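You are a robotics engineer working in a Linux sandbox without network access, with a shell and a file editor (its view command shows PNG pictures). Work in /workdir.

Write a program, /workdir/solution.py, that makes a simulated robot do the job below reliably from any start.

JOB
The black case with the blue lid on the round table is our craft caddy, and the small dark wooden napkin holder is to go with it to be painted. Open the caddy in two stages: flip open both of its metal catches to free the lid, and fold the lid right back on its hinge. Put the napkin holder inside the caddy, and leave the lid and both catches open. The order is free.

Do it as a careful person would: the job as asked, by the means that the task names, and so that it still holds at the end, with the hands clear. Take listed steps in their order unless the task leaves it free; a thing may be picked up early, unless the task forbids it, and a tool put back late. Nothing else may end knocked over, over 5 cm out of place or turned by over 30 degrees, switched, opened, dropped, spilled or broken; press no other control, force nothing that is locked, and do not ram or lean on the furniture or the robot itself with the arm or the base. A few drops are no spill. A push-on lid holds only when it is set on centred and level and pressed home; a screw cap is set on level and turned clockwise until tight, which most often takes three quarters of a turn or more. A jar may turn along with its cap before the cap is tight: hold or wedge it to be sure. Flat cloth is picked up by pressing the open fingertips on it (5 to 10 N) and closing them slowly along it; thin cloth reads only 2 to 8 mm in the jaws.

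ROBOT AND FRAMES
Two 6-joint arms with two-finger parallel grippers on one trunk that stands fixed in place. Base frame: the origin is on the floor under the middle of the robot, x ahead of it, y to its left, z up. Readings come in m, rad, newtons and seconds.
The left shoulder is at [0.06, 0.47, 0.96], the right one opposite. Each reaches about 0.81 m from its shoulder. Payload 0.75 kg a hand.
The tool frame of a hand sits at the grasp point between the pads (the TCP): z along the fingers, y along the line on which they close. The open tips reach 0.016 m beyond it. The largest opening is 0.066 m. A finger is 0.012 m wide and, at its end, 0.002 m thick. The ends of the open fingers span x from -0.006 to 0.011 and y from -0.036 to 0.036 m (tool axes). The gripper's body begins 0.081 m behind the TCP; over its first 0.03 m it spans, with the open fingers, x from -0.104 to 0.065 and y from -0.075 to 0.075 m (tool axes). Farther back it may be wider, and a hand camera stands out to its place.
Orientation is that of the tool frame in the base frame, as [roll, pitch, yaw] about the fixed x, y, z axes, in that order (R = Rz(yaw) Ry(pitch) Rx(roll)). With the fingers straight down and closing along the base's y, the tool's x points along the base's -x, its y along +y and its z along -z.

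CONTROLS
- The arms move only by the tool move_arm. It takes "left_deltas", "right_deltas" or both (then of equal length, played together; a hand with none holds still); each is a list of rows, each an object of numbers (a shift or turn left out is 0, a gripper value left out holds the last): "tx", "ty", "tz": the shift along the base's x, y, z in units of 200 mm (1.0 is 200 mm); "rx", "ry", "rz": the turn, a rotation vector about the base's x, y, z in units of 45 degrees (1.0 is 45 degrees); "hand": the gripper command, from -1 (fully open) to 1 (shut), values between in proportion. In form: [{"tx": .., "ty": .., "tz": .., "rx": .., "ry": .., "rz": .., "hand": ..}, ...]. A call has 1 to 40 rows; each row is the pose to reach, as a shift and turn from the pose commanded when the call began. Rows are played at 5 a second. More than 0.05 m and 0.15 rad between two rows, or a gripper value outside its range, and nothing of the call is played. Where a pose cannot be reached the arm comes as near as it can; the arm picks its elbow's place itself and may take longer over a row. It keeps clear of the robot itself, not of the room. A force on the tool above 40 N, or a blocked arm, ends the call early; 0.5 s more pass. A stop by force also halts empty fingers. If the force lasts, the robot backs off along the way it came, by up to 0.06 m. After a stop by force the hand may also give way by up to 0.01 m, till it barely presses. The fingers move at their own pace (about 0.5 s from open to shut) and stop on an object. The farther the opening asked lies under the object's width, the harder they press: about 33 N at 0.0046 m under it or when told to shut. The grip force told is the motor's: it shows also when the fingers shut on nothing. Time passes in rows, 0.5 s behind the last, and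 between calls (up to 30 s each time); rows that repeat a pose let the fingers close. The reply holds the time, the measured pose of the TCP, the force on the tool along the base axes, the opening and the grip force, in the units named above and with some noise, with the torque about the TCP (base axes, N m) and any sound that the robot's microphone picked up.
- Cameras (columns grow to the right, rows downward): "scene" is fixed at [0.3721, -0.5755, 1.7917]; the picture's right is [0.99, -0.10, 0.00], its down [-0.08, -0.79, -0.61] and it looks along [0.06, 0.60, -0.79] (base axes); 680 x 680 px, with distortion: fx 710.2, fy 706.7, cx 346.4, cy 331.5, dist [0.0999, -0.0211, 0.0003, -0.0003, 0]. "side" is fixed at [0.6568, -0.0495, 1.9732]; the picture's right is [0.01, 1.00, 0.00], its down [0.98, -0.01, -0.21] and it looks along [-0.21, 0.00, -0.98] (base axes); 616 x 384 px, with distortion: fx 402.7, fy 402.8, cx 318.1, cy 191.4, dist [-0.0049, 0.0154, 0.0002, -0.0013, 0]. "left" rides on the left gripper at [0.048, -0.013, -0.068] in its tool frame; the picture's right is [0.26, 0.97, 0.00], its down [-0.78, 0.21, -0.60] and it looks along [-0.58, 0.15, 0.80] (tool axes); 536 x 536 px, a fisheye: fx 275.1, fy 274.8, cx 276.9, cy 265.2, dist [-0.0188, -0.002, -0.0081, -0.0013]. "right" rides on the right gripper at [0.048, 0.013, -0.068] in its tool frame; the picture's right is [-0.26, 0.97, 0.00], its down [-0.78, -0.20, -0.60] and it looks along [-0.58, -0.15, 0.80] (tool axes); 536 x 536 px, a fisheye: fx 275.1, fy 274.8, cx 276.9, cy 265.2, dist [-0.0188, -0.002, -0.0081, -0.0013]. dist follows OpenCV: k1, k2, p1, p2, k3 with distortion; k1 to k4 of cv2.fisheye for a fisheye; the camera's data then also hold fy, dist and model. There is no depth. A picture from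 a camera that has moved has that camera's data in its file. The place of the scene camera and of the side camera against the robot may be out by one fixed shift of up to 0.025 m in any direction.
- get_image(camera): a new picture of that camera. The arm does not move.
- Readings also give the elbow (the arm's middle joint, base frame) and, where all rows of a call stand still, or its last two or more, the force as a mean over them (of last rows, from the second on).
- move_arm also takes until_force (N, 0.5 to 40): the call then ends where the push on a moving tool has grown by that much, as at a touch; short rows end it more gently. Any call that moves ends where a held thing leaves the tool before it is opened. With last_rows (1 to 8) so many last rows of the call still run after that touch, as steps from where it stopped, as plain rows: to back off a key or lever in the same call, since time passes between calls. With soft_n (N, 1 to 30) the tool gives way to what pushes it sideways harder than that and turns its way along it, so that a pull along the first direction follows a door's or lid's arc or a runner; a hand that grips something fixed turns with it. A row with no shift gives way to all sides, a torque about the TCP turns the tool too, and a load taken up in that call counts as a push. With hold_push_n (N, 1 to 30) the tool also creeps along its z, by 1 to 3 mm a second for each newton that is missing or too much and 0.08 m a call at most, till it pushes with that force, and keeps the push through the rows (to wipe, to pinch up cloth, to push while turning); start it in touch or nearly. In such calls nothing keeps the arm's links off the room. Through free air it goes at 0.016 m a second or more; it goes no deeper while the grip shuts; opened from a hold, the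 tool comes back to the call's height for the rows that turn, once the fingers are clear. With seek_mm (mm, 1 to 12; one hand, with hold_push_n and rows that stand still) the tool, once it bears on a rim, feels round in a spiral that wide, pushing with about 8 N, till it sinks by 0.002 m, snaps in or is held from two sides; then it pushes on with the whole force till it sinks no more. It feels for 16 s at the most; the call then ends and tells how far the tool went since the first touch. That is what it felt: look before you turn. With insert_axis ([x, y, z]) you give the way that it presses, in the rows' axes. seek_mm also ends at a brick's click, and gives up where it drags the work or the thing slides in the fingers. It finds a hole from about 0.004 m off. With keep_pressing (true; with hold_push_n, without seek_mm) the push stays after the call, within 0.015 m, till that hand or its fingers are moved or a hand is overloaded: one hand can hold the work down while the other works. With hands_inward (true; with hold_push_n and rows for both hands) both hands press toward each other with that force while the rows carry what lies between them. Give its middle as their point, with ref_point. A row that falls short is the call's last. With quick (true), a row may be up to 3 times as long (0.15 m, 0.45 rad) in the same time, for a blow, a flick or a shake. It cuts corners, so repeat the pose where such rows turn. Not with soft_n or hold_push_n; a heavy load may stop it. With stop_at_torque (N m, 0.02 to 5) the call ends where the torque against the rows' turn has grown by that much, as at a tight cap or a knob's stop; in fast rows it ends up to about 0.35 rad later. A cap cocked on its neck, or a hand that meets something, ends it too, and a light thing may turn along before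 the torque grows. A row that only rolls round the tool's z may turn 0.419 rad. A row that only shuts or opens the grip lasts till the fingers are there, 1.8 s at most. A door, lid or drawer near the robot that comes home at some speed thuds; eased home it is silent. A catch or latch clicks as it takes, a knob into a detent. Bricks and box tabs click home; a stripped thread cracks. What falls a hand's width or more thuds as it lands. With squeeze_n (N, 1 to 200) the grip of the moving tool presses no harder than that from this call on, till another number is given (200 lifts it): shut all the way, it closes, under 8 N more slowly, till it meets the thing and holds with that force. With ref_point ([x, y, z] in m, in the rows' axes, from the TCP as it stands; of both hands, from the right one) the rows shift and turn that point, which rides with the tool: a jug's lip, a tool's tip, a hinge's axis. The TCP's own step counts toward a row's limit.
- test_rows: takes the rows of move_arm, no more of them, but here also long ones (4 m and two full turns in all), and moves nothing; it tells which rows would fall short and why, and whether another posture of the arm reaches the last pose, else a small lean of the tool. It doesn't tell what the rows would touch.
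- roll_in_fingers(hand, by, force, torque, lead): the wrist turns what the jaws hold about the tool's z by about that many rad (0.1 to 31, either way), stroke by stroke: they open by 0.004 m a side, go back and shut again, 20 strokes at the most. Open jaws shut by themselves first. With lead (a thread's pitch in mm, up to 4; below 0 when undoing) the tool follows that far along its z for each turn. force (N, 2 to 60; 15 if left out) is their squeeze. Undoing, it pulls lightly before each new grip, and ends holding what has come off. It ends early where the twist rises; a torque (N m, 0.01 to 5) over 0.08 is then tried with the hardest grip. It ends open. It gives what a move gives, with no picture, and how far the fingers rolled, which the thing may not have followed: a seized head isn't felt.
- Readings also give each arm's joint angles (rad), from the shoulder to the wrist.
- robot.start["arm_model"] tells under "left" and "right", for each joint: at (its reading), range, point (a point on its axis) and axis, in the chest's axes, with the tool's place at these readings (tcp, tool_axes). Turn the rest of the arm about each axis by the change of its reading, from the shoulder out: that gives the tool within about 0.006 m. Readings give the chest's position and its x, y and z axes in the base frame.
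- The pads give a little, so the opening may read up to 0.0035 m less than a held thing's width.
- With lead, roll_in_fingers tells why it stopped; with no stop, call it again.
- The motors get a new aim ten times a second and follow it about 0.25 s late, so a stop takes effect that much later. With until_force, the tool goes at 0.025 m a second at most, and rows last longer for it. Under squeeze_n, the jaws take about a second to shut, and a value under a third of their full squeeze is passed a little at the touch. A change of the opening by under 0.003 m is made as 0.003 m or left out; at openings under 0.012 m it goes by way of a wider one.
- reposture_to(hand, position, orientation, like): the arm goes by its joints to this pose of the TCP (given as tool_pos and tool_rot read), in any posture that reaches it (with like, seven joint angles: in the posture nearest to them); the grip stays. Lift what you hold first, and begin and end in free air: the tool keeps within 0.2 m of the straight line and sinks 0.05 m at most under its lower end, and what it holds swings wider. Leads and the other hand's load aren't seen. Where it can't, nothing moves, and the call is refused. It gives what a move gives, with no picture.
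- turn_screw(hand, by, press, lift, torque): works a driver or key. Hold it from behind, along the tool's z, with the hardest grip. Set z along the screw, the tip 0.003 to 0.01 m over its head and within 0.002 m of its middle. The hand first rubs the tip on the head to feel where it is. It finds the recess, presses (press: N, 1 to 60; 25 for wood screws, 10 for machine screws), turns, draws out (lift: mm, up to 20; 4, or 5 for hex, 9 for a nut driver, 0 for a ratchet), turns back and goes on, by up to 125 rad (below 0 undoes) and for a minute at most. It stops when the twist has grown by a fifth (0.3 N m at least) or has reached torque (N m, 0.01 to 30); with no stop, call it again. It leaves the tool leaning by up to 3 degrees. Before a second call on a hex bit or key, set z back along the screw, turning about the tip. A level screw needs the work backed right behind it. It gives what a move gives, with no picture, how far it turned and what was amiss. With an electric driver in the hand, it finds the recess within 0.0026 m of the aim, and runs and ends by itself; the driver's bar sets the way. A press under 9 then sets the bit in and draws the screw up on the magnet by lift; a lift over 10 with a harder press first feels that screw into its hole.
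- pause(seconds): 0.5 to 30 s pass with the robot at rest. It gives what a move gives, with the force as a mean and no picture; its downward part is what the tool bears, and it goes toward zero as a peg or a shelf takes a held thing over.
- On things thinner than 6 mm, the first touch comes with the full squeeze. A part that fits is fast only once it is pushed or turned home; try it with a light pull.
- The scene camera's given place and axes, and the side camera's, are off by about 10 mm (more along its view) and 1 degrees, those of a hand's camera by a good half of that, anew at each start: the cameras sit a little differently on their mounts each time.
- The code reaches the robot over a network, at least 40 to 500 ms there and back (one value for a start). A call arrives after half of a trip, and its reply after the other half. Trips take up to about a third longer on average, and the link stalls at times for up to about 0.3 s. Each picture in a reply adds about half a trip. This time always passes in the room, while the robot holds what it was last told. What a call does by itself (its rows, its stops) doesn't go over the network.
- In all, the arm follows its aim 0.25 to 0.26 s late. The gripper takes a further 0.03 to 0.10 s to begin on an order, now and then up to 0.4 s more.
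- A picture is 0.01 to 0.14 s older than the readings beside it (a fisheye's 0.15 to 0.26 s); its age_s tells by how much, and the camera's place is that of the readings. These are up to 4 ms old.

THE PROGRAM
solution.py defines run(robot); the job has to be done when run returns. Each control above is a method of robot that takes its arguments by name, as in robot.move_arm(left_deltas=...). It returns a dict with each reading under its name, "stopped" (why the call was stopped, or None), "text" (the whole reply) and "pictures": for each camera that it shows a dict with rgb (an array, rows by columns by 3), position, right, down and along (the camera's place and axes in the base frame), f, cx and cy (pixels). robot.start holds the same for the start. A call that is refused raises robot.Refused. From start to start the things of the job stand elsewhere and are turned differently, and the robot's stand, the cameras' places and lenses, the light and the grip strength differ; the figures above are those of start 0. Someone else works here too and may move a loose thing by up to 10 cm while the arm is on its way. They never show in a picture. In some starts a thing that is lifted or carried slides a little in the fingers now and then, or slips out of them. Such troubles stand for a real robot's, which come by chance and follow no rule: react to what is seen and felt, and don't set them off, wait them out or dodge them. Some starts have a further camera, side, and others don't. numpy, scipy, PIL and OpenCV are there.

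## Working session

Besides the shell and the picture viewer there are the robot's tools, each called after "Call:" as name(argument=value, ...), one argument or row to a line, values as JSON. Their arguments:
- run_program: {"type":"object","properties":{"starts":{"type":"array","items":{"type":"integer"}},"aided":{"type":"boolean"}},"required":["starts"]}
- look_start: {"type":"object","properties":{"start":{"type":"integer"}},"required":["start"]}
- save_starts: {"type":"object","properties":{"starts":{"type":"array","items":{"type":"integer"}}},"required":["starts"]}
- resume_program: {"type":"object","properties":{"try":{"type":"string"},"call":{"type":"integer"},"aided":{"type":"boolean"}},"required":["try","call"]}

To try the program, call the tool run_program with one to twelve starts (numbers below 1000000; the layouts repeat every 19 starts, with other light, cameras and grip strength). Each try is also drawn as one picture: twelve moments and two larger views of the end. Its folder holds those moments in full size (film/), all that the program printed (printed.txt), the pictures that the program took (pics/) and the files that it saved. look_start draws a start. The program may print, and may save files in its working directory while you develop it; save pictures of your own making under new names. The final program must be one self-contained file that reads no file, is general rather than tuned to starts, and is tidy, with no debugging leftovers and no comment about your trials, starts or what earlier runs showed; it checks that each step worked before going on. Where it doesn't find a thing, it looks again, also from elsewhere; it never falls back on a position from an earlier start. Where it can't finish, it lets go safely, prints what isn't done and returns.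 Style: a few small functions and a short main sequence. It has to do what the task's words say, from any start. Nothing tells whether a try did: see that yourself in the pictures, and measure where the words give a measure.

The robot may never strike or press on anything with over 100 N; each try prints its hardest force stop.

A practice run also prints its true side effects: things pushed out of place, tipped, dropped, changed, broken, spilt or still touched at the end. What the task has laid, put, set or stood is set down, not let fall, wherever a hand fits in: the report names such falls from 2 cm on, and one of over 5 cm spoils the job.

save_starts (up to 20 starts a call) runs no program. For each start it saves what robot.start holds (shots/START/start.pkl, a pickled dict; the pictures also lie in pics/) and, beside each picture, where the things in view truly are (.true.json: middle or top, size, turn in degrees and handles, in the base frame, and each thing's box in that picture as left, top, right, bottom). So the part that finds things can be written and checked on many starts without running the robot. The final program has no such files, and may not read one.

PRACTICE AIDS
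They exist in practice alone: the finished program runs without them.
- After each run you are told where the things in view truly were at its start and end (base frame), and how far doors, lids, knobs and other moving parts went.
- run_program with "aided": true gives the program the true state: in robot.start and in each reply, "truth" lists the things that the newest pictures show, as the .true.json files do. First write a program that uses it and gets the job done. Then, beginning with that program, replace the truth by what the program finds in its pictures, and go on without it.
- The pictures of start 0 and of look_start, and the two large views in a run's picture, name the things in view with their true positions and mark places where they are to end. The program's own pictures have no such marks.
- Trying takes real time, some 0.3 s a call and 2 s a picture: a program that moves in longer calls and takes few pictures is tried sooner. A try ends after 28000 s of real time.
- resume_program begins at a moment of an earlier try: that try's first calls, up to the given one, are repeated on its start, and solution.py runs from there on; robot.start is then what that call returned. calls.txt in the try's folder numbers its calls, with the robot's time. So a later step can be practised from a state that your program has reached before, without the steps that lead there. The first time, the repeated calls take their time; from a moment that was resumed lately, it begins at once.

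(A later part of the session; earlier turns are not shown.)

Call:
run_program(
  starts=[0,7,9,3],
  aided=true,
)

```text
start 0: the program ran to its end; ended at 211 s after 105 calls; force stops 0; side effects: none; picture: runs/015_start0/film.png
truly, at the start (base frame, m): left catch of the tool box middle [0.378, -0.231, 0.987], turned to -0.0 degrees (shut 0.0, open 95.0); right catch of the tool box middle [0.594, -0.289, 0.987], turned to -0.0 degrees (shut 0.0, open 95.0); tool box lid middle [0.515, -0.153, 0.997], turned to -0.0 degrees (shut 0.0, open 105.0); napkin holder middle [0.511, 0.102, 0.867], turned -57.0 degrees; tool box middle [0.515, -0.152, 0.891], turned -15.0 degrees; blue reel of thread middle [0.5, -0.522, 0.85], turned 90.0 degrees
truly, at the end (base frame, m): left catch of the tool box middle [0.377, -0.265, 0.93], turned to 95.0 degrees (shut 0.0, open 95.0); right catch of the tool box middle [0.593, -0.325, 0.93], turned to 95.0 degrees (shut 0.0, open 95.0); tool box lid middle [0.576, 0.032, 1.047], turned to 105.0 degrees (shut 0.0, open 105.0); napkin holder middle [0.505, -0.074, 0.871], turned -178.0 degrees; tool box middle [0.529, -0.136, 0.891], turned -16.0 degrees
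truly, parts that move: left catch of the tool box turns from 0 (shut) to 95 (open) degrees: -0 at the start, -0 to 95 on the way, 95 at the end; right catch of the tool box turns from 0 (shut) to 95 (open) degrees: -0 at the start, -0 to 95 on the way, 95 at the end; tool box lid turns from 0 (shut) to 105 (open) degrees: -0 at the start, -0 to 105 on the way, 105 at the end

start 7: the program crashed; ended at 10 s after 7 calls; force stops 0; side effects: none; picture: runs/015_start7/film.png
truly, at the start (base frame, m): left catch of the tool box middle [0.711, -0.17, 0.987], turned to -0.0 degrees (shut 0.0, open 95.0); right catch of the tool box middle [0.49, -0.208, 0.987], turned to -0.0 degrees (shut 0.0, open 95.0); tool box lid middle [0.619, -0.298, 0.997], turned to -0.0 degrees (shut 0.0, open 105.0); napkin holder middle [0.569, 0.132, 0.867], turned -155.0 degrees; tool box middle [0.619, -0.299, 0.891], turned -170.0 degrees; table window left curtain middle [0.603, 0.616, 1.288], slid to 0.0 (shut 0.0, open 0.2)
truly, at the end (base frame, m): left catch of the tool box middle [0.711, -0.17, 0.987], turned to -0.0 degrees (shut 0.0, open 95.0); right catch of the tool box middle [0.49, -0.208, 0.987], turned to -0.0 degrees (shut 0.0, open 95.0); tool box lid middle [0.619, -0.298, 0.997], turned to -0.0 degrees (shut 0.0, open 105.0); napkin holder middle [0.569, 0.132, 0.867], turned -155.0 degrees; tool box middle [0.619, -0.299, 0.891], turned -170.0 degrees; table window left curtain middle [0.603, 0.616, 1.288], slid to 0.0 (shut 0.0, open 0.2); blue reel of thread middle [0.621, -0.6, 0.85], turned 90.0 degrees
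truly, parts that move: left catch of the tool box turns from 0 (shut) to 95 (open) degrees: -0 at the start, -0 to -0 on the way, -0 at the end; right catch of the tool box turns from 0 (shut) to 95 (open) degrees: -0 at the start, -0 to -0 on the way, -0 at the end; tool box lid turns from 0 (shut) to 105 (open) degrees: -0 at the start, -0 to -0 on the way, -0 at the end; table window left curtain slides from 0 (shut) to 200 (open) mm: 0 at the start, 0 to 0 on the way, 0 at the end
Traceback (most recent call last):
  File "solution.py", line 1282, in run
    try: _run(_Robot(robot))
         ~~~~^^^^^^^^^^^^^^^
  File "solution.py", line 1182, in run
    persist(open_catches, table, 6)
    ~~~~~~~^^^^^^^^^^^^^^^^^^^^^^^^
  File "solution.py", line 1171, in persist
    return step(table, attempt)
  File "solution.py", line 1027, in open_catches
    make_reachable(table, lambda caddy: catch_cost(table, caddy), table.caddy, (0.025, 0.045, 0.065, 0.09))
    ~~~~~~~~~~~~~~^^^^^^^^^^^^^^^^^^^^^^^^^^^^^^^^^^^^^^^^^^^^^^^^^^^^^^^^^^^^^^^^^^^^^^^^^^^^^^^^^^^^^^^^^
  File "solution.py", line 972, in make_reachable
    options += [(cost, target)] * (cost < options[-1][0])
               ~~~~~~~~~~~~~~~~~^~~~~~~~~~~~~~~~~~~~~~~~~
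TypeError: can't multiply sequence by non-int of type 'numpy.bool'

start 9: the program crashed; ended at 10 s after 7 calls; force stops 0; side effects: none; picture: runs/015_start9/film.png
truly, at the start (base frame, m): left catch of the tool box middle [0.641, -0.207, 0.987], turned to 0.0 degrees (shut 0.0, open 95.0); right catch of the tool box middle [0.424, -0.151, 0.987], turned to 0.0 degrees (shut 0.0, open 95.0); tool box lid middle [0.505, -0.286, 0.997], turned to -0.0 degrees (shut 0.0, open 105.0); napkin holder middle [0.528, 0.26, 0.867], turned -69.0 degrees; tool box middle [0.505, -0.287, 0.891], turned 166.0 degrees; blue reel of thread middle [0.546, -0.5, 0.85], turned 90.0 degrees; table window left curtain middle [0.603, 0.716, 1.288], slid to 0.0 (shut 0.0, open 0.2)
truly, at the end (base frame, m): left catch of the tool box middle [0.641, -0.207, 0.987], turned to 0.0 degrees (shut 0.0, open 95.0); right catch of the tool box middle [0.424, -0.151, 0.987], turned to 0.0 degrees (shut 0.0, open 95.0); tool box lid middle [0.505, -0.286, 0.997], turned to -0.0 degrees (shut 0.0, open 105.0); napkin holder middle [0.528, 0.26, 0.867], turned -69.0 degrees; tool box middle [0.505, -0.287, 0.891], turned 166.0 degrees; blue reel of thread middle [0.546, -0.5, 0.85], turned 90.0 degrees; table window left curtain middle [0.603, 0.716, 1.288], slid to 0.0 (shut 0.0, open 0.2)
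truly, parts that move: left catch of the tool box turns from 0 (shut) to 95 (open) degrees: 0 at the start, 0 to 0 on the way, 0 at the end; right catch of the tool box turns from 0 (shut) to 95 (open) degrees: 0 at the start, 0 to 0 on the way, 0 at the end; tool box lid turns from 0 (shut) to 105 (open) degrees: -0 at the start, -0 to -0 on the way, -0 at the end; table window left curtain slides from 0 (shut) to 200 (open) mm: 0 at the start, 0 to 0 on the way, 0 at the end
Traceback (most recent call last):
  File "solution.py", line 1282, in run
    try: _run(_Robot(robot))
         ~~~~^^^^^^^^^^^^^^^
  File "solution.py", line 1182, in run
    persist(open_catches, table, 6)
    ~~~~~~~^^^^^^^^^^^^^^^^^^^^^^^^
  File "solution.py", line 1171, in persist
    return step(table, attempt)
  File "solution.py", line 1027, in open_catches
    make_reachable(table, lambda caddy: catch_cost(table, caddy), table.caddy, (0.025, 0.045, 0.065, 0.09))
    ~~~~~~~~~~~~~~^^^^^^^^^^^^^^^^^^^^^^^^^^^^^^^^^^^^^^^^^^^^^^^^^^^^^^^^^^^^^^^^^^^^^^^^^^^^^^^^^^^^^^^^^
  File "solution.py", line 972, in make_reachable
    options += [(cost, target)] * (cost < options[-1][0])
               ~~~~~~~~~~~~~~~~~^~~~~~~~~~~~~~~~~~~~~~~~~
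TypeError: can't multiply sequence by non-int of type 'numpy.bool'

start 3: the program crashed; ended at 11 s after 7 calls; force stops 0; side effects: none; picture: runs/015_start3/film.png
truly, at the start (base frame, m): left catch of the tool box middle [0.504, -0.229, 0.987], turned to -0.0 degrees (shut 0.0, open 95.0); right catch of the tool box middle [0.723, -0.277, 0.987], turned to -0.0 degrees (shut 0.0, open 95.0); tool box lid middle [0.637, -0.145, 0.997], turned to -0.0 degrees (shut 0.0, open 105.0); napkin holder middle [0.549, 0.182, 0.867], turned -88.0 degrees; tool box middle [0.637, -0.144, 0.891], turned -12.0 degrees
truly, at the end (base frame, m): left catch of the tool box middle [0.504, -0.229, 0.987], turned to -0.0 degrees (shut 0.0, open 95.0); right catch of the tool box middle [0.723, -0.277, 0.987], turned to -0.0 degrees (shut 0.0, open 95.0); tool box lid middle [0.637, -0.145, 0.997], turned to -0.0 degrees (shut 0.0, open 105.0); napkin holder middle [0.549, 0.182, 0.867], turned -88.0 degrees; tool box middle [0.637, -0.144, 0.891], turned -12.0 degrees; blue reel of thread middle [0.672, -0.45, 0.85], turned 90.0 degrees
truly, parts that move: left catch of the tool box turns from 0 (shut) to 95 (open) degrees: -0 at the start, -0 to -0 on the way, -0 at the end; right catch of the tool box turns from 0 (shut) to 95 (open) degrees: -0 at the start, -0 to -0 on the way, -0 at the end; tool box lid turns from 0 (shut) to 105 (open) degrees: -0 at the start, -0 to -0 on the way, -0 at the end
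Traceback (most recent call last):
  File "solution.py", line 1282, in run
    try: _run(_Robot(robot))
         ~~~~^^^^^^^^^^^^^^^
  File "solution.py", line 1182, in run
    persist(open_catches, table, 6)
    ~~~~~~~^^^^^^^^^^^^^^^^^^^^^^^^
  File "solution.py", line 1171, in persist
    return step(table, attempt)
  File "solution.py", line 1027, in open_catches
    make_reachable(table, lambda caddy: catch_cost(table, caddy), table.caddy, (0.025, 0.045, 0.065, 0.09))
    ~~~~~~~~~~~~~~^^^^^^^^^^^^^^^^^^^^^^^^^^^^^^^^^^^^^^^^^^^^^^^^^^^^^^^^^^^^^^^^^^^^^^^^^^^^^^^^^^^^^^^^^
  File "solution.py", line 972, in make_reachable
    options += [(cost, target)] * (cost < options[-1][0])
               ~~~~~~~~~~~~~~~~~^~~~~~~~~~~~~~~~~~~~~~~~~
TypeError: can't multiply sequence by non-int of type 'numpy.bool'
```

```bash
cd /workdir && ls . dev src runs && wc -l src/* && cat src/1_geometry.py src/2_models.py
```

```text
.:
dev
pics
runs
shots
solution.py
src
start0
summ.py
view

dev:
an4.py
ba.py
ba2.py
e1.py
e10.py
e2.py
e3.py
e4.py
e5.py
e6.py
e7.py
e8.py
e9.py
ed.py
g1.py
lay.py
lg.sh
lib0.py
lib1.py
mk.sh
mont.py
p1.py
p2.py
p3.py
q.pkl
t1.py
t2.py
trk0.py
v1.py
v2.py
vis0.py
wrap.py

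runs:
002_start10
003_start10
004_start10
005_start10
006_start4
007_start4
008_start4
009_start0
009_start1
009_start10
009_start12
009_start13
009_start14
009_start15
009_start16
009_start2
009_start3
009_start4
009_start5
010_start0
010_start1
010_start10
010_start12
010_start3
010_start4
011_start4
012_start0
012_start15
012_start4
012_start8
012_start9
013_start0
014_start0
014_start12
015_start0
015_start3
015_start7
015_start9

src:
1_geometry.py
2_models.py
3_planning.py
4_arm.py
5_job.py
   76 src/1_geometry.py
  235 src/2_models.py
  363 src/3_planning.py
  133 src/4_arm.py
  381 src/5_job.py
 1188 total
"""Open the craft caddy (both catches, then the lid) and stand the napkin holder in it.

Poses are 4x4 matrices, lengths metres, angles degrees. The caddy's frame has its origin on the
table under its middle, u along its length, v from the catches to the hinge and z up.
"""
import copy
from collections import namedtuple
from itertools import product

import cv2
import numpy as np
from numpy.lib.stride_tricks import sliding_window_view
from numpy.linalg import inv, norm
from scipy.ndimage import gaussian_filter, map_coordinates
from scipy.sparse.csgraph import dijkstra
from scipy.spatial import ConvexHull
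from scipy.spatial.distance import cdist
from scipy.spatial.transform import Rotation

U, V, UP = np.eye(3)
TABLE = 0.83


class Setback(Exception):
    """A step did not go as it should."""


# ---------------------------------------------------------------- geometry

def shift(p):
    """Translation(s) by p."""
    p = np.asarray(p, float)
    T = np.tile(np.eye(4), p.shape[:-1] + (1, 1))
    T[..., :3, 3] = p
    return T


def spin(axis, degrees, point=(0, 0, 0)):
    """Rotation(s) about the unit axis through point."""
    a = np.radians(degrees)[..., None, None]
    K = np.zeros((4, 4))
    K[:3, :3] = np.cross(np.eye(3), axis)
    return shift(point) @ (np.eye(4) + np.sin(a) * K + (1 - np.cos(a)) * K @ K) @ shift(-np.asarray(point))


def pose(p, rotation):
    T = shift(p)
    T[..., :3, :3] = rotation.as_matrix()
    return T


def apply(T, points):
    return np.asarray(points) @ np.swapaxes(T[..., :3, :3], -1, -2) + (T[:3, 3] if T.ndim == 2 else T[..., None, :3, 3])


def rotvec(T):
    return Rotation.from_matrix(T[:3, :3]).as_rotvec()


def grid(*axes):
    return np.array(list(product(*axes)), float)


def level(T):
    """The upright pose on the table that is nearest to T."""
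    return shift([T[0, 3], T[1, 3], TABLE]) @ spin(UP, np.degrees(np.arctan2(T[1, 0], T[0, 0])))


def between(A, B, step, turn):
    """Poses after A up to B, at most step and turn (rad) apart."""
    d, w = (B - A)[:3, 3], rotvec(B @ inv(A))
    n = int(np.ceil(max(1, norm(d) / step, norm(w) / turn)))
    t = np.arange(1, n + 1)[:, None] / n
    return list(pose(A[:3, 3] + t * d, Rotation.from_rotvec(t * w) * Rotation.from_matrix(A[:3, :3])))




# ---------------------------------------------------------------- shapes

BACKGROUND, DARK, METAL, BLUE, IGNORED = range(5)


class Solid:
    """A convex body of one kind of surface. It is looked at from the origin."""

    def __init__(self, points, kind):
        hull = ConvexHull(points)
        self.points, self.kind, self.faces = points, kind, hull.equations
        self.planes = np.unique(hull.equations.round(7), axis=0)
        self.edges = np.array([(i, j, *np.delete(hull.simplices[i], k)) for i, row in enumerate(hull.neighbors)
                               for k, j in enumerate(row) if i < j])

    def outline(self, gap):
        """Points gap (rad) apart on the silhouette, and its outward normals."""
        front = self.faces[:, 3] > 0
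        edges = self.edges[front[self.edges[:, 0]] != front[self.edges[:, 1]]]
        a, b = self.points[edges[:, 2]], self.points[edges[:, 3]]
        normals = np.cross(a, b)
        size = norm(normals, axis=1)
        normals *= (np.sign(-normals @ self.points.mean(0)) / size)[:, None]
        count = np.maximum(1, np.round(size / norm(a, axis=1) / norm(b, axis=1) / gap)).astype(int)
        i = np.repeat(np.arange(len(count)), count)
        t = (np.arange(len(i)) - (np.cumsum(count) - count)[i] + 0.5) / count[i]
        return a[i] + t[:, None] * (b - a)[i], normals[i]

    def depth(self, rays):
        slope = rays @ self.planes[:, :3].T + 1e-13
        t = -self.planes[:, 3] / slope
        near, far = np.where(slope < 0, t, 0).max(1), np.where(slope >= 0, t, np.inf).min(1)
        return np.where(near < far, near, np.inf)


def placed(T, solids, kind=None):
    moved = [copy.copy(s) for s in solids]
    for s in moved:
        s.points, s.faces, s.planes = apply(T, s.points), s.faces @ inv(T), s.planes @ inv(T)
        s.kind = s.kind if kind is None else kind
    return moved


def rounded(a, b, z, r=0.0135):
    return np.array([(i * (a - r + r * np.cos(t)), j * (b - r + r * np.sin(t)), z)
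                     for i, j, t in grid((-1, 1), (-1, 1), np.linspace(0, np.pi / 2, 4))])


HINGE, PIVOT = np.array([0, 0.106, 0.124]), np.array([0, -0.112, 0.104])
FLOOR, RIM, LID_TOP, HOOK_EDGE = 0.004, 0.123, 0.179, -0.0846
CATCHES, CATCH_OPEN, LID_OPEN = (-0.112, 0.112), 95.0, 105.0

BODY = [Solid(np.vstack([rounded(0.1933, 0.0971, 0), rounded(0.1995, 0.1037, RIM)]), DARK)] + [
    Solid(grid((u - 0.024, u + 0.024), (-0.111, -0.1), (0.092, 0.138)), IGNORED) for u in CATCHES]
LID = [Solid(np.vstack([rounded(0.2, 0.104, 0.124)] + [
           rounded(0.1836 + 0.0146 * np.cos(t), 0.0875 + 0.0146 * np.cos(t), 0.1645 + 0.0146 * np.sin(t))
           for t in np.linspace(0.1, np.pi / 2, 4)]), BLUE),
       Solid(grid((-0.034, 0.034), (-0.1102, -0.1), (0.127, 0.133)), BLUE),
       Solid(grid((-0.068, 0.068), (-0.0103, 0.0103), (0.188, 0.1946)), METAL)] + [
    Solid(np.vstack([grid([s * 0.068], (-0.0103, 0.0103), (0.188, 0.1946)),
                     grid((s * 0.076, s * 0.084), (-0.0103, 0.0103), [LID_TOP])]), METAL) for s in (-1, 1)]
CATCH = [Solid(grid((-0.0163, 0.0163), (-0.116, -0.112), (0.102, 0.1844)), METAL),
         Solid(grid((-0.0163, 0.0163), (-0.116, HOOK_EDGE), (0.1814, 0.1844)), METAL),
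         Solid(grid((-0.0103, 0.0103), (-0.131, -0.116), (0.17, 0.176)), METAL)]
HOLDER = [Solid(grid((-0.05, 0.05), y, z), DARK) for y, z in
          [((-0.025, -0.0185), (0, 0.075)), ((0.0185, 0.025), (0, 0.075)), ((-0.025, 0.025), (0, 0.006))]]
FINGER = [Solid(np.vstack([grid((-0.0006, 0.0093), (0, 0.002), [0.0153]),
                           grid((-0.0175, 0.02), (0.0044, 0.022), [-0.035])]), DARK),
          Solid(grid((-0.024, 0.03), (0.004, 0.04), (-0.085, -0.031)), IGNORED)]


def lid_turn(angle):
    return spin(U, -np.asarray(angle, float), HINGE)


def catch_turn(u, angle):
    return shift(u * U) @ spin(U, float(angle), PIVOT)


def caddy_shape(catches, lid):
    return BODY + placed(lid_turn(lid), LID) + [s for u, a in catches.items() for s in placed(catch_turn(u, a), CATCH)]


def finger_shape(width):
    one = placed(shift(width / 2 * V), FINGER)
    return one + placed(np.diag([1.0, -1, 1, 1]), one)


# ---------------------------------------------------------------- vision

class Picture:
    """A camera picture, the camera's pose, and solids (in the camera's frame) that hide part of the view."""

    def __init__(self, data):
        self.lens, self.cover = data, []
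        self.pose = pose(data["position"], Rotation.from_matrix(np.column_stack([data[k] for k in ("right", "down", "along")])))
        rgb = np.asarray(data["rgb"], np.float32)
        self.channels = {"blue": rgb[..., 2] - rgb[..., 0], "dark": -60 * np.log(rgb[..., 0] + 12)}

    def pixels(self, points):
        """Rows and columns of points given in the camera's frame."""
        lens, k = self.lens, self.lens["dist"]
        x, y, z = np.moveaxis(points, -1, 0)
        if lens["model"] == "fisheye":
            r = np.hypot(x, y) + 1e-12
            t = np.arctan2(r, z)
            s = np.where(t < 1.07, t * np.polyval([*k[::-1], 1], t * t), 9) / r
            a, b = x * s, y * s
        else:
            x, y = x / z, y / z
            r = np.minimum(x * x + y * y, 1.5)
            s = 1 + r * (k[0] + r * (k[1] + r * k[4]))
            a, b = x * s + 2 * k[2] * x * y + k[3] * (r + 2 * x * x), y * s + k[2] * (r + 2 * y * y) + 2 * k[3] * x * y
        return [lens["fy"] * b + lens["cy"], lens["f"] * a + lens["cx"]]

    def sample(self, channel, points, blur=0):
        return map_coordinates(gaussian_filter(self.channels[channel], blur), self.pixels(points), order=1, cval=np.nan)

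    def see(self, channel, points, blur=0):
        return self.sample(channel, apply(inv(self.pose), points), blur)

    def cast(self, solids, rays):
        """Which solid each ray meets first (-1: none), and its kind."""
        solids = solids + self.cover
        depths = np.array([s.depth(rays) for s in solids])
        first = np.where(np.isfinite(depths.min(0)), depths.argmin(0), -1)
        return first, np.array([s.kind for s in solids] + [BACKGROUND])[first]

    def edges(self, solids, gap):
        """Visible edge points, normals one pixel long, and the sign of the contrast across them."""
        f = self.lens["f"]
        lines = [s.outline(gap / f) for s in solids]
        points, normals = (np.vstack(part) for part in zip(*lines))
        owner = np.repeat(np.arange(len(lines)), [len(line[0]) for line in lines])
        normals *= norm(points, axis=1)[:, None] / f
        first, kinds = self.cast(solids, np.vstack([points + k * normals for k in (-2.5, -0.3, 0.3, 3)]))
        deep, inner, outer, beyond = kinds.reshape(4, -1)
        clear = (first.reshape(4, -1)[1] == owner) & (deep == inner) & (outer == beyond) & (inner != outer)
        plain = (np.maximum(inner, outer) == BLUE) | ((inner == DARK) & (outer == BACKGROUND))
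        keep = clear & plain & np.isfinite(self.sample("blue", points))
        return points[keep], normals[keep], np.sign(inner - outer)[keep]

    def search(self, channel, shape, T, moves, width):
        """T after that one of the moves which lays the shape's edges on the most contrast."""
        to_camera = inv(self.pose)
        points, normals, sign = self.edges(placed(to_camera @ T, shape), 10)
        inner, outer = (self.sample(channel, apply(to_camera @ moves @ self.pose, points + k * normals), width / 2)
                        for k in (-width, width))
        return moves[np.nan_to_num(np.clip(sign * (inner - outer), -40, 40)).sum(1).argmax()] @ T

    def offsets(self, channel, solids, reach):
        """Edge points, their normals, how many pixels off the picture has each edge, and whether it has one."""
        points, normals, sign = self.edges(solids, 4)
        across = self.sample(channel, points[:, None] + np.arange(-reach - 3, reach + 4)[:, None] * normals[:, None])
        step = np.nan_to_num(sliding_window_view(across * sign[:, None], 7, 1) @ [0.2, 0.4, 0.4, 0, -0.4, -0.4, -0.2])
        peak = (np.minimum(step, 60 + 0.2 * step) * (1 - 0.5 * np.linspace(-1, 1, 2 * reach + 1)**2)).argmax(1)
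        j = np.clip(peak, 1, 2 * reach - 1)
        a, b, c = (step[np.arange(len(j)), j + k] for k in (-1, 0, 1))
        return points, normals, j - reach + np.clip((a - c) / (2 * np.minimum(a + c - 2 * b, -1e-6)), -1, 1), (b > 14) & (peak == j)

    def fit(self, channel, shape, T, slack, centre=None, reaches=(20, 14, 9, 6, 4, 3)):
        """Lay the shape's edges on the picture's. slack: the likely turns and shifts, in the frame centre.

        Returns the pose, and the share of its visible edges that were found."""
        centre = T if centre is None else centre
        frame, prior, total = inv(centre) @ self.pose, np.diag(np.asarray(slack) ** -2.0), np.zeros(6)
        for reach in reaches:
            points, normals, off, found = self.offsets(channel, placed(inv(self.pose) @ T, shape), reach)
            n = normals @ frame[:3, :3].T / (normals**2).sum(1)[:, None]
            J, off, x = np.hstack([np.cross(apply(frame, points), n), n])[found], off[found], np.zeros(6)
            for spread in np.maximum(0.7, 0.7 * reach * 0.6 ** np.arange(8)):
                weight = 0.2 / spread**2 / (1 + ((off - J @ x) / spread)**2)**2
                x = np.linalg.solve(J.T @ (weight[:, None] * J) + prior, J.T @ (weight * off) - prior @ total)
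            total += x
            T = centre @ pose(x[3:], Rotation.from_rotvec(x[:3])) @ inv(centre) @ T
        return T, (np.abs(off - J @ x) < 1.3).sum() / (len(points) + 12)

    def likeliest(self, T, shapes, points):
        """Index of the shape that best tells which of the points (in T's frame) look blue."""
        T = inv(self.pose) @ T
        rays = apply(T, points)
        blue = self.sample("blue", rays)
        kinds = np.array([self.cast(placed(T, shape), rays)[1] for shape in shapes])
        vote = np.nan_to_num(np.clip(blue / np.nanpercentile(np.r_[blue, [60]], 90) - 0.45, -0.3, 0.3))
        return ((kinds == BLUE) @ vote).argmax()


ON_TABLE = (1e-4, 1e-4, 0.2, 0.05, 0.05, 1e-4)


def slides(reach, step, turns=(0,), centre=(0, 0, 0)):
    """Moves over the table."""
    g = grid(*[np.arange(-reach, reach + 1e-6, step)] * 2, turns)
    return shift(g * [1, 1, 0]) @ spin(UP, g[:, 2], centre)


def find_caddy(picture):
    """Pose and match of the shut caddy, from the largest blue oblong at the height of its lid."""
    cells = grid(np.arange(0.1, 1.1, 0.008), np.arange(-0.7, 0.7, 0.008), [TABLE + 0.17]).reshape(125, -1, 3)
    blue = np.nan_to_num(np.clip(picture.see("blue", cells), 0, 40)).astype(np.float32)
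    around = grid(range(-32, 33), range(-32, 33), [0]) * 0.008
    guesses = []
    for yaw in range(0, 180, 5):
        inside = (np.abs(apply(spin(UP, -yaw), around)) < (0.2, 0.104, 1)).all(1)
        score = cv2.filter2D(blue, -1, (inside / inside.sum()).reshape(65, 65), borderType=cv2.BORDER_CONSTANT)
        guesses.append((score.max(), yaw, cells.reshape(-1, 3)[score.argmax()]))
    _, yaw, middle = max(guesses, key=lambda g: g[0])
    shape, fits = caddy_shape(dict.fromkeys(CATCHES, 0), 0), []
    for T in level(shift(middle)) @ spin(UP, [yaw, yaw + 180]):
        T = picture.search("blue", shape, T, slides(0.04, 0.008, (-8, -4, 0, 4, 8), middle), 6)
        fits.append(picture.fit("blue", shape, T, (0.02, 0.02, 0.1, 0.03, 0.03, 0.02)))
    return max(fits, key=lambda f: f[1])


def find_holder(picture, caddy, slack):
    """Pose and match of the likeliest napkin holder: a dark shape with brighter table round it."""
    spots = grid(np.arange(0.3, 0.9, 0.008), np.arange(-0.6, 0.62, 0.008), [TABLE])
    spots = spots[(np.abs(apply(inv(caddy), spots)) > (0.21, 0.115, 1)).any(1)]
    table = np.nanpercentile(picture.see("dark", spots), 35)
    spots = spots[picture.see("dark", spots + 0.02 * UP, 1) > table + 30]
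    poses = (shift(spots)[:, None] @ spin(UP, np.arange(0, 180, 15))).reshape(-1, 4, 4)
    inner = grid(np.linspace(-0.042, 0.042, 4), (-0.02, 0.02), (0.008, 0.038, 0.066))
    outer = np.vstack([grid(np.linspace(-0.05, 0.05, 4), (-0.036, 0.036), (0, 0.08)), grid((-0.061, 0.061), (-0.02, 0.02), (0, 0.08))])
    inside, outside = (np.clip(np.nan_to_num(picture.see("dark", apply(poses, p), 1) - table, nan=30), 15, 55) for p in (inner, outer))
    score = 2 * inside.mean(1) - outside.mean(1)
    fits = [(None, 0)]
    while len(fits) < 7 and len(score):
        T = poses[score.argmax()]
        T, match = picture.fit("dark", HOLDER, T, slack, reaches=(8, 6, 4, 3))
        fits.append((T, match * np.mean(picture.see("dark", apply(T, inner)) > table + 30)))
        others = norm(poses[:, :3, 3] - poses[score.argmax(), :3, 3], axis=1) > 0.012
        poses, score = poses[others], score[others]
    return max(fits, key=lambda f: f[1])
```

```bash
cd /workdir && cat src/3_planning.py
```

```text
# ---------------------------------------------------------------- kinematics and clearance

SHOULDER = {"left": np.array([0.06, 0.47, 0.96]), "right": np.array([0.06, -0.47, 0.96])}
OTHER = {"left": "right", "right": "left"}
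UPPER_ARM, FOREARM, WRIST = 0.3058, 0.3, 0.2
PARKED = np.array([0, -19, 62, 0, 104, 0.0])
DOWN = spin(V, 180.0)
WIDE = 0.066
IMPOSSIBLE = 100

Plan = namedtuple("Plan", "cost side path")


def joints(side, T):
    """Joint angles that put the tool at T, and the distance from shoulder to wrist."""
    w = T[..., :3, 3] - WRIST * T[..., :3, 2] - SHOULDER[side]
    stretch = norm(w, axis=-1)
    d = np.clip(stretch, 0.05, UPPER_ARM + FOREARM - 1e-4)
    waist = np.degrees(np.arctan2(w[..., 1], w[..., 0]))
    lift = np.degrees(np.arccos(w[..., 2] / stretch) - np.arccos((UPPER_ARM**2 + d**2 - FOREARM**2) / (2 * UPPER_ARM * d)))
    elbow = np.degrees(np.arccos((d**2 - UPPER_ARM**2 - FOREARM**2) / (2 * UPPER_ARM * FOREARM)))
    M = spin(V, -lift - elbow) @ spin(UP, -waist) @ T
    wrist = np.degrees([np.arctan2(M[..., 1, 2], M[..., 0, 2]), np.arccos(np.clip(M[..., 2, 2], -1, 1)),
                        np.arctan2(M[..., 2, 1], -M[..., 2, 0])])
    return np.stack([waist, lift, elbow, *wrist], -1), stretch


def links(side, q):
    """Poses of elbow and tool at the joint angles q."""
    q = np.moveaxis(q, -1, 0)
    elbow = shift(SHOULDER[side]) @ spin(UP, q[0]) @ spin(V, q[1]) @ shift(UPPER_ARM * UP) @ spin(V, q[2])
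    return elbow, elbow @ shift(FOREARM * UP) @ spin(UP, q[3]) @ spin(V, q[4]) @ spin(UP, q[5]) @ shift(WRIST * UP)


def ridges(width, depths):
    """Points on the outer edges of the fingers, so far behind their ends."""
    return np.array([(x, s * (width / 2 + 0.002 + 0.4 * d), 0.0155 - d) for d in depths for s in (-1, 1)
                     for x in (-0.0006 - 0.33 * d, 0.0093 + 0.22 * d)])


def hand_points(width, free_depth):
    """Points that outline the hand, leaving out the fingers' last free_depth."""
    half = max(0.06, width / 2 + 0.042)
    return np.vstack([ridges(width, np.linspace(free_depth, 0.07, 4)),
                      grid(np.linspace(-0.04, 0.035, 4), np.linspace(-half, half, 6), [-0.111, -0.072]),
                      grid([-0.104, -0.075], [-0.023, 0.023], [-0.13, -0.105, -0.081]),
                      grid([0.065], [-0.03, 0, 0.03], [-0.085, -0.06])])


def distance(points, blocks):
    """Distance from points (..., n, 3) to the nearest of the blocks, each a pose and two corners."""
    nearest = np.inf
    for T, low, high in blocks:
        p = apply(inv(T), points)
        x, y, z = np.moveaxis(np.maximum(low - p, p - high), -1, 0)
        outside = np.sqrt(np.maximum(x, 0)**2 + np.maximum(y, 0)**2 + np.maximum(z, 0)**2)
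        nearest = np.minimum(nearest, outside + np.minimum(np.maximum(np.maximum(x, y), z), 0))
    return nearest


def excess(x, easy, limit):
    """A cost that grows from 0 at easy to 1 at limit, and steeply beyond."""
    e = np.maximum((x - easy) / (limit - easy), 0)
    return e**2 + np.where(e > 1, IMPOSSIBLE, 0)


def strain(side, paths):
    """How near each path (..., poses, 4, 4) comes to the limits of the arm."""
    q, stretch = joints(side, paths)
    jump = np.abs(np.diff(q, axis=-2, prepend=q[..., :1, :])).max(-1)
    terms = [3 * excess(stretch, 0.53, 0.593), excess(stretch, 0.26, 0.19), excess(q[..., 1], 68, 79),
             excess(q[..., 4], 35, 14), excess(q[..., 4], 105, 120), excess(jump, 50, 100),
             excess(np.abs(q[..., 3]), 120, 165), excess(np.abs(q[..., 5]), 120, 165)]
    return sum(t.max(-1) for t in terms)


def arm_gap(side, paths, blocks):
    """Clearance of forearm and wrist at each pose."""
    elbow, _ = links(side, joints(side, paths)[0])
    spine = [apply(elbow, np.outer(np.linspace(0, FOREARM, 7), UP)), apply(paths, np.outer([-0.17, -0.14], UP))]
    return distance(np.concatenate(spine, -2), blocks).min(-1) - 0.04


def room(side, paths, blocks, hand, margin=0.025):
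    """Clearance at each pose, in margins; the nearer the fingertips, the less of it is needed."""
    wanted = np.clip(0.2 * np.abs(hand[:, 2] - 0.0155), 0.005, margin)
    return np.minimum((distance(apply(paths, hand), blocks) / wanted).min(-1), arm_gap(side, paths, blocks) / margin)


def costs(side, paths, blocks, width, preference=0.0):
    """The cost of each path; clearance is only worked out for paths within reach."""
    cost = strain(side, paths) + preference
    good = cost < IMPOSSIBLE
    if good.any():
        cost[good] += 3 * excess(room(side, paths[good], blocks, hand_points(width, 0.025)).min(-1), 1, 0.15)
    return cost


def best(paths, blocks, width, preference, sides=tuple(SHOULDER)):
    found = {side: costs(side, paths, blocks, width, preference) for side in sides}
    return min((Plan(c.min(), side, paths[c.argmin()]) for side, c in found.items()), key=lambda p: p.cost)


def obstacles(caddy, catches, lid, holder=None, clutter=0.04):
    """Blocks that the arms keep clear of; lid is one angle, or one for each pose of a path."""
    base = np.eye(4)
    blocks = [(base, (-9, -9, -9), (9, 9, TABLE + clutter)), (base, (-9, -9, -9), (0.21, 9, 0.9)), (base, (0.2, 0.62, -9), (9, 9, 9))]
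    if holder is not None:
        blocks += [(holder, (-0.05, -0.025, 0), (0.05, 0.025, 0.075))]
    if caddy is not None:
        top = caddy @ lid_turn(lid)
        blocks += [(top, (-0.2, -0.102, 0.124), (0.2, 0.104, LID_TOP)), (top, (-0.08, -0.01, LID_TOP), (0.08, 0.01, 0.195))]
        blocks += [(caddy, (a, c, 0), (b, d, RIM)) for a, b, c, d in
                   [(-0.2, 0.2, -0.104, -0.095), (-0.2, 0.2, 0.095, 0.106), (-0.2, -0.191, -0.1, 0.1), (0.191, 0.2, -0.1, 0.1)]]
        blocks += [(caddy @ catch_turn(u, a), (-0.016, -0.13, 0.1), (0.016, HOOK_EDGE, 0.184)) for u, a in catches.items()]
    return blocks


def detours(side, T):
    """Joint angles near T that are drawn back, sideways or up."""
    q = joints(side, T)[0]
    home = (SHOULDER[side] - T[:3, 3]) * [1, 1, 0]
    home /= norm(home)
    ways = np.array([UP, home, -T[:3, 2], 0.7 * (home + UP), np.cross(UP, home), np.cross(home, UP)])
    moved = shift(np.vstack([0.07 * ways, 0.16 * ways])) @ T
    drawn = [q + k * (PARKED - q) * [0, 1, 1, 0, wrist, 0] for k, wrist in ((0.5, 0), (1, 0), (1, 1))]
    return [*joints(side, moved[strain(side, np.stack([moved, [T] * len(moved)], 1)) < IMPOSSIBLE])[0], *drawn]


def route(side, start, goal, blocks, hand):
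    """The shortest way by the joints from start to goal that keeps the hand's points well clear of the blocks."""
    def gap(poses):
        return np.minimum(distance(apply(poses, hand), blocks).min(-1), arm_gap(side, poses, blocks))

    ends = np.array([start, goal])
    for extra in ([], detours(side, start) + detours(side, goal)):
        nodes = np.array([*joints(side, ends)[0], *extra])
        i, j = np.triu_indices(len(nodes), 1)
        legs = links(side, np.linspace(nodes[i], nodes[j], 13, axis=1))[1]
        from_ends = norm(legs[..., None, :3, 3] - ends[:, :3, 3], axis=-1)
        lack = np.maximum(np.minimum(0.06, (gap(ends) + 0.3 * from_ends).min(-1)) - gap(legs), 0)
        if lack.max() < 0.003:
            break
    length = 0.02 + norm(np.diff(legs[..., :3, 3], axis=1), axis=-1).sum(1) + 0.001 * np.abs(nodes[i] - nodes[j]).max(1)
    graph = np.zeros((len(nodes), len(nodes)))
    graph[i, j] = length * (1 + 30 * lack.mean(1)) + 1500 * lack.max(1)**2
    before = dijkstra(graph, directed=False, indices=1, return_predecessors=True)[1]
    chain = [0]
    while chain[-1] != 1:
        chain.append(before[chain[-1]])
    return links(side, np.vstack([np.linspace(nodes[a], nodes[b], 11)[1:] for a, b in zip(chain, chain[1:])]))[1]


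# ---------------------------------------------------------------- the manoeuvres, in the caddy's frame

TIP = np.array([0.0045, 0, 0.0155])
CLOSED_TIP = ridges(0, np.linspace(0, 0.03, 31))


def release_path(u, skew, lean, roll):
    """Above the catch, then shut fingertips on the lid right behind its hook, the outer one tilted up."""
    R = spin(UP, skew) @ spin(U, -11.0) @ spin(V, lean) @ DOWN @ spin(UP, roll)
    points = apply(R, CLOSED_TIP)
    low = points[:, 2].min()
    beside_hook = points[points[:, 2] < low + 0.005]
    x, y, _ = beside_hook[beside_hook[:, 1].argmin()]
    on_lid = shift([u - x - 0.01 * np.sin(np.radians(skew)), HOOK_EDGE + 0.004 - y, LID_TOP - low]) @ R
    return shift([(0, -0.03, 0.025) - 0.06 * R[:3, 2], (0, 0, 0.013), (0, 0, 0)]) @ on_lid


def fold_path(u, lean, outward, roll):
    """Two strokes: against the hook to open it half way, then down the inside of its plate."""
    R = spin(U, outward) @ spin(V, lean) @ DOWN @ spin(UP, roll)
    corners = apply(R, CLOSED_TIP[:4])
    tip = corners.mean(0) * [1, 1, 0] + corners.min(0) * UP
    way = [(-0.085, 0.195), (-0.085, 0.179), (-0.114, 0.178), (-0.135, 0.173), (-0.155, 0.162), (-0.15, 0.195),
           (-0.122, 0.19), (-0.125, 0.16), (-0.145, 0.143), (-0.16, 0.122), (-0.164, 0.088), (-0.155, 0.17)]
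    way = np.array([(u, v, z) for v, z in way]) - tip
    above = way[0] + (0, -0.035, 0.01) - 0.06 * R[:3, 2]
    return shift([above, *way, above]) @ R


LIP_ANGLES = np.array([0, 0, 0, 0, 8, 18, 30, 42, 54, 66, 78, 86.0])


def lip_path(u, yaw, swing, pitch, roll):
    """Shut fingertips under the lid's lip, pressed lightly into its corner while the lid swings up."""
    t = np.minimum(LIP_ANGLES / 70, 1)
    R = spin(UP, yaw + t * swing) @ spin(U, 90 - pitch - 8 * t) @ DOWN @ spin(UP, roll + 90)
    lid = lid_turn(LIP_ANGLES)
    points = apply(inv(lid) @ R, CLOSED_TIP) - inv(lid)[:, None, :3, 3]
    front = points[..., 1].max(1)
    top = np.where(points[..., 1] > front[:, None] - 0.006, points[..., 2], -1).max(1)
    inward = np.interp(LIP_ANGLES, [0, 42, 54, 78], [0.002, 0.008, 0.014, 0.035])
    where = np.column_stack([u - points[:, :4, 0].mean(1), -0.104 + inward - front, 0.127 - top])
    where[:3] += [(0, -0.05, 0.04), (0, -0.022, -0.012), (0, 0, -0.012)]
    R[:, :3, 3] = apply(lid, where[:, None])[:, 0]
    return R


def handle_grip(u, lean, rock, roll, back):
    """Fingers across the carrying handle, or so far back from there."""
    return (shift([u, 0, 0.1913]) @ spin(U, rock) @ spin(V, lean) @ DOWN @ spin(UP, roll)
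            @ shift(np.multiply.outer(0.011 - back, UP) - TIP))


HANDLE_ANGLES = np.array([0, 0, 0, 10, 25, 40, 55, 70, 85, 103, LID_OPEN])


def handle_path(u, lean, lean_end, lead, roll):
    """The lid swung by its handle; the hand turns less than the lid, so that the bar rocks in the jaws."""
    t = np.minimum(HANDLE_ANGLES / 85, 1)
    rock = -lead + t * (lead + 18) + (HANDLE_ANGLES > 85) * 12
    back = np.array([0.085, 0.04, 0, 0, 0, 0, 0, 0, 0, 0, 0.05])
    return lid_turn(HANDLE_ANGLES) @ handle_grip(u, lean + t * (lean_end - lean), rock, roll, back)


def plan_release(caddy, catches, u, holder):
    options = grid(range(-30, 31, 10), range(-44, 45, 4), (0, 180))
    paths = caddy @ np.array([release_path(u, *o) for o in options])
    others = {k: a for k, a in catches.items() if k != u}
    return best(paths, obstacles(caddy, others, 0.0, holder), 0.02, (options[:, 0] / 20)**2 + (options[:, 1] / 35)**2)


def plan_fold(caddy, catches, u, holder):
    options = grid(range(-54, 55, 6), (-6, 0, 8, 16, 24), (0, 90, 180, 270))
    paths = caddy @ np.array([fold_path(u, *o) for o in options])
    others = {k: a for k, a in catches.items() if k != u}
    return best(paths, obstacles(caddy, others, 0.0, holder), 0,
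                (options[:, 0] / 50)**2 + (options[:, 1] / 30)**2 + options[:, 2] % 180 / 180)


def plan_lip(caddy, catches, holder, sides):
    options = grid((-0.014, 0, 0.014), range(-40, 41, 10), (-30, 0, 30), (8, 16), (0, 90, 180, 270))
    paths = caddy @ np.array([lip_path(*o) for o in options])
    blocks = obstacles(caddy, catches, np.where(LIP_ANGLES > 50, LID_OPEN, LIP_ANGLES), holder)
    return best(paths, blocks, 0, ((options[:, :4] / (0.02, 35, 50, 14))**2).sum(1), sides)


def plan_handle(caddy, catches, holder, sides):
    options = grid((-0.035, 0, 0.035), range(-48, 49, 8), range(-48, 49, 8), (0, 12), (0, 180))
    u, lean, lean_end, lead = options[:, :4].T
    sensible = (np.abs(lean - lean_end) <= 24) & (u * lean >= 0)
    preference = (u / 0.06)**2 + (lean / 60)**2 + ((lean - lean_end) / 40)**2 + (lead / 25)**2
    paths = caddy @ np.array([handle_path(*o) for o in options[sensible]])
    return best(paths, obstacles(caddy, catches, HANDLE_ANGLES, holder), 0.03, preference[sensible], sides)


def plan_slide(caddy, target):
    """Down on the handle, across to where the caddy is to stand, and up again."""
    options = grid((-0.04, 0, 0.04), range(-48, 49, 8), range(-24, 25, 8), (0, 180))
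    grips = np.array([handle_grip(*o, np.array([0.085, 0.04, 0, 0, 0.06])) for o in options])
    stands = np.array([caddy] * 3 + [target] * 2)
    return best(stands @ grips, obstacles(stands, {}, 0.0), 0.03, ((options[:, :3] / (0.06, 60, 20))**2).sum(1))


def plan_view(side, eye, point, blocks):
    """A pose from which the hand camera looks down on the point."""
    options = grid((0.24, 0.32, 0.42), range(0, 360, 20), (10, 25, 40, 55), range(-90, 91, 45))
    far, around, tilt, roll = options.T
    cameras = (shift(point) @ spin(UP, around) @ spin(V, tilt) @ shift(np.outer(far, UP)) @ DOWN
               @ spin(UP, roll + 90) @ spin(U, -12.0))
    return best((cameras @ eye)[:, None], blocks, WIDE, (far / 0.3)**2 + (tilt / 45)**2, [side])


# ---------------------------------------------------------------- the napkin holder's way, in its own frame

GRIPS = grid(range(-75, 76, 15), (-1, 1), (0, 180))
AJAR = 0.04


def plate_grips(back=0.0, lean=1.0):
    """Fingers on one plate of the holder, leaning along it; or so far back, and with that share of the lean."""
    where = np.column_stack([-0.028 * np.clip(GRIPS[:, 0] / 30, -1, 1), 0.0218 * GRIPS[:, 1], np.full(len(GRIPS), 0.058)])
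    return shift(where) @ spin(V, -lean * GRIPS[:, 0]) @ DOWN @ spin(UP, GRIPS[:, 2]) @ shift(-back * UP)


def pick_paths(holder):
    """For each grip: a look from above, in front of the plate, on it, and lifted."""
    ways = [plate_grips(0.095, 0.5), plate_grips(0.055), plate_grips(), shift(0.04 * UP) @ plate_grips()]
    return holder @ np.stack(ways, 1)


def place_paths(caddy, grip):
    """Ways down to the caddy's floor for a holder gripped so, and how near a wall each leaves it."""
    spots = grid(np.linspace(-0.125, 0.125, 11), (-0.04, -0.02, 0, 0.02, 0.04), [FLOOR], range(0, 360, 15))
    stands = shift(spots[:, :3]) @ spin(UP, spots[:, 3])
    gap = ((0.19, 0.094) - np.abs(apply(stands, grid((-0.05, 0.05), (-0.025, 0.025), [0])))[..., :2]).min((1, 2))
    roomy = gap > 0.02
    return caddy @ shift(np.outer((0.15, 0.075, 0), UP)) @ stands[roomy, None] @ grip, excess(gap[roomy], 0.045, 0.02)


def plan_place(side, caddy, grip, blocks):
    paths, preference = place_paths(caddy, grip)
    return best(paths, blocks, 0.03, preference, [side])


def pair_costs():
    """How near two hands come to each other, for each pair of grips."""
    hands = apply(plate_grips(), hand_points(0.03, 0))
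    gaps = np.array([[cdist(a, b).min() for b in hands] for a in hands])
    return 3 * excess(gaps, 0.055, 0.03) + IMPOSSIBLE * (np.abs(GRIPS[:, :1] - GRIPS[:, 0]) < 85)


PAIR_COSTS = pair_costs()


def meeting_places(caddy, blocks):
    """Poses of the holder in the air where it may change hands, and how little each is liked."""
    spots = grid((0.36, 0.42, 0.48, 0.54), np.arange(-0.16, 0.25, 0.08), TABLE + np.array([0.06, 0.17, 0.26]), range(0, 360, 30))
    stands = shift(spots[:, :3]) @ spin(UP, spots[:, 3])
    clear = distance(apply(stands, np.vstack([s.points for s in HOLDER])), blocks).min(1) > 0.035
    return stands[clear], (4 * (spots[:, 2] - TABLE) + (norm(spots[:, :2] - caddy[:2, 3], axis=1) / 0.2)**2)[clear]


def meeting_costs(side, stands, blocks, wanted):
    """The cost of each wanted grip at each meeting place."""
    cost = np.full((len(GRIPS), len(stands)), float(IMPOSSIBLE))
    ways = np.stack([plate_grips(0.07), plate_grips()], 1)
    for i in np.flatnonzero(wanted):
        cost[i] = costs(side, stands[:, None] @ ways[i], blocks, AJAR)
    return cost


def plan_delivery(side, caddy, catches, wanted):
    """For each wanted grip of that hand: the cost of getting the holder into the open caddy,
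    and the other hand's grip and the meeting place if it has to change hands."""
    blocks = obstacles(caddy, catches, LID_OPEN, clutter=0)

    def placing(hand, which):
        return np.array([plan_place(hand, caddy, g, blocks).cost if w else IMPOSSIBLE for g, w in zip(plate_grips(), which)])

    plans = [(cost, None, None) for cost in placing(side, wanted)]
    if min(p[0] for p in plans) > HANDOVER:
        taking = placing(OTHER[side], PAIR_COSTS[wanted].min(0) < IMPOSSIBLE)
        stands, dislike = meeting_places(caddy, blocks)
        give = meeting_costs(side, stands, blocks, wanted) + dislike + HANDOVER
        take = meeting_costs(OTHER[side], stands, blocks, taking < IMPOSSIBLE) + taking[:, None]
        for i in np.flatnonzero(wanted):
            total = give[i] + take + PAIR_COSTS[i, :, None]
            j, k = np.unravel_index(total.argmin(), total.shape)
            plans[i] = min(plans[i], (total[j, k], j, stands[k]), key=lambda p: p[0])
    return plans


HANDOVER = 4


def pick_costs(side, caddy, catches, lid, holder):
    return costs(side, pick_paths(holder), obstacles(caddy, catches, lid, clutter=0), AJAR, (GRIPS[:, 0] / 70)**2)


def plan_pick(caddy, catches, lid, holder):
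    """The cost, hand and grip that serve best for the holder's whole way."""
    plans = [(IMPOSSIBLE, None, None)]
    for side in SHOULDER:
        cost = pick_costs(side, caddy, catches, lid, holder)
        if cost.min() < IMPOSSIBLE:
            cost += [p[0] for p in plan_delivery(side, caddy, catches, cost < IMPOSSIBLE)]
            plans.append((cost.min(), side, cost.argmin()))
    return min(plans, key=lambda p: p[0])
```

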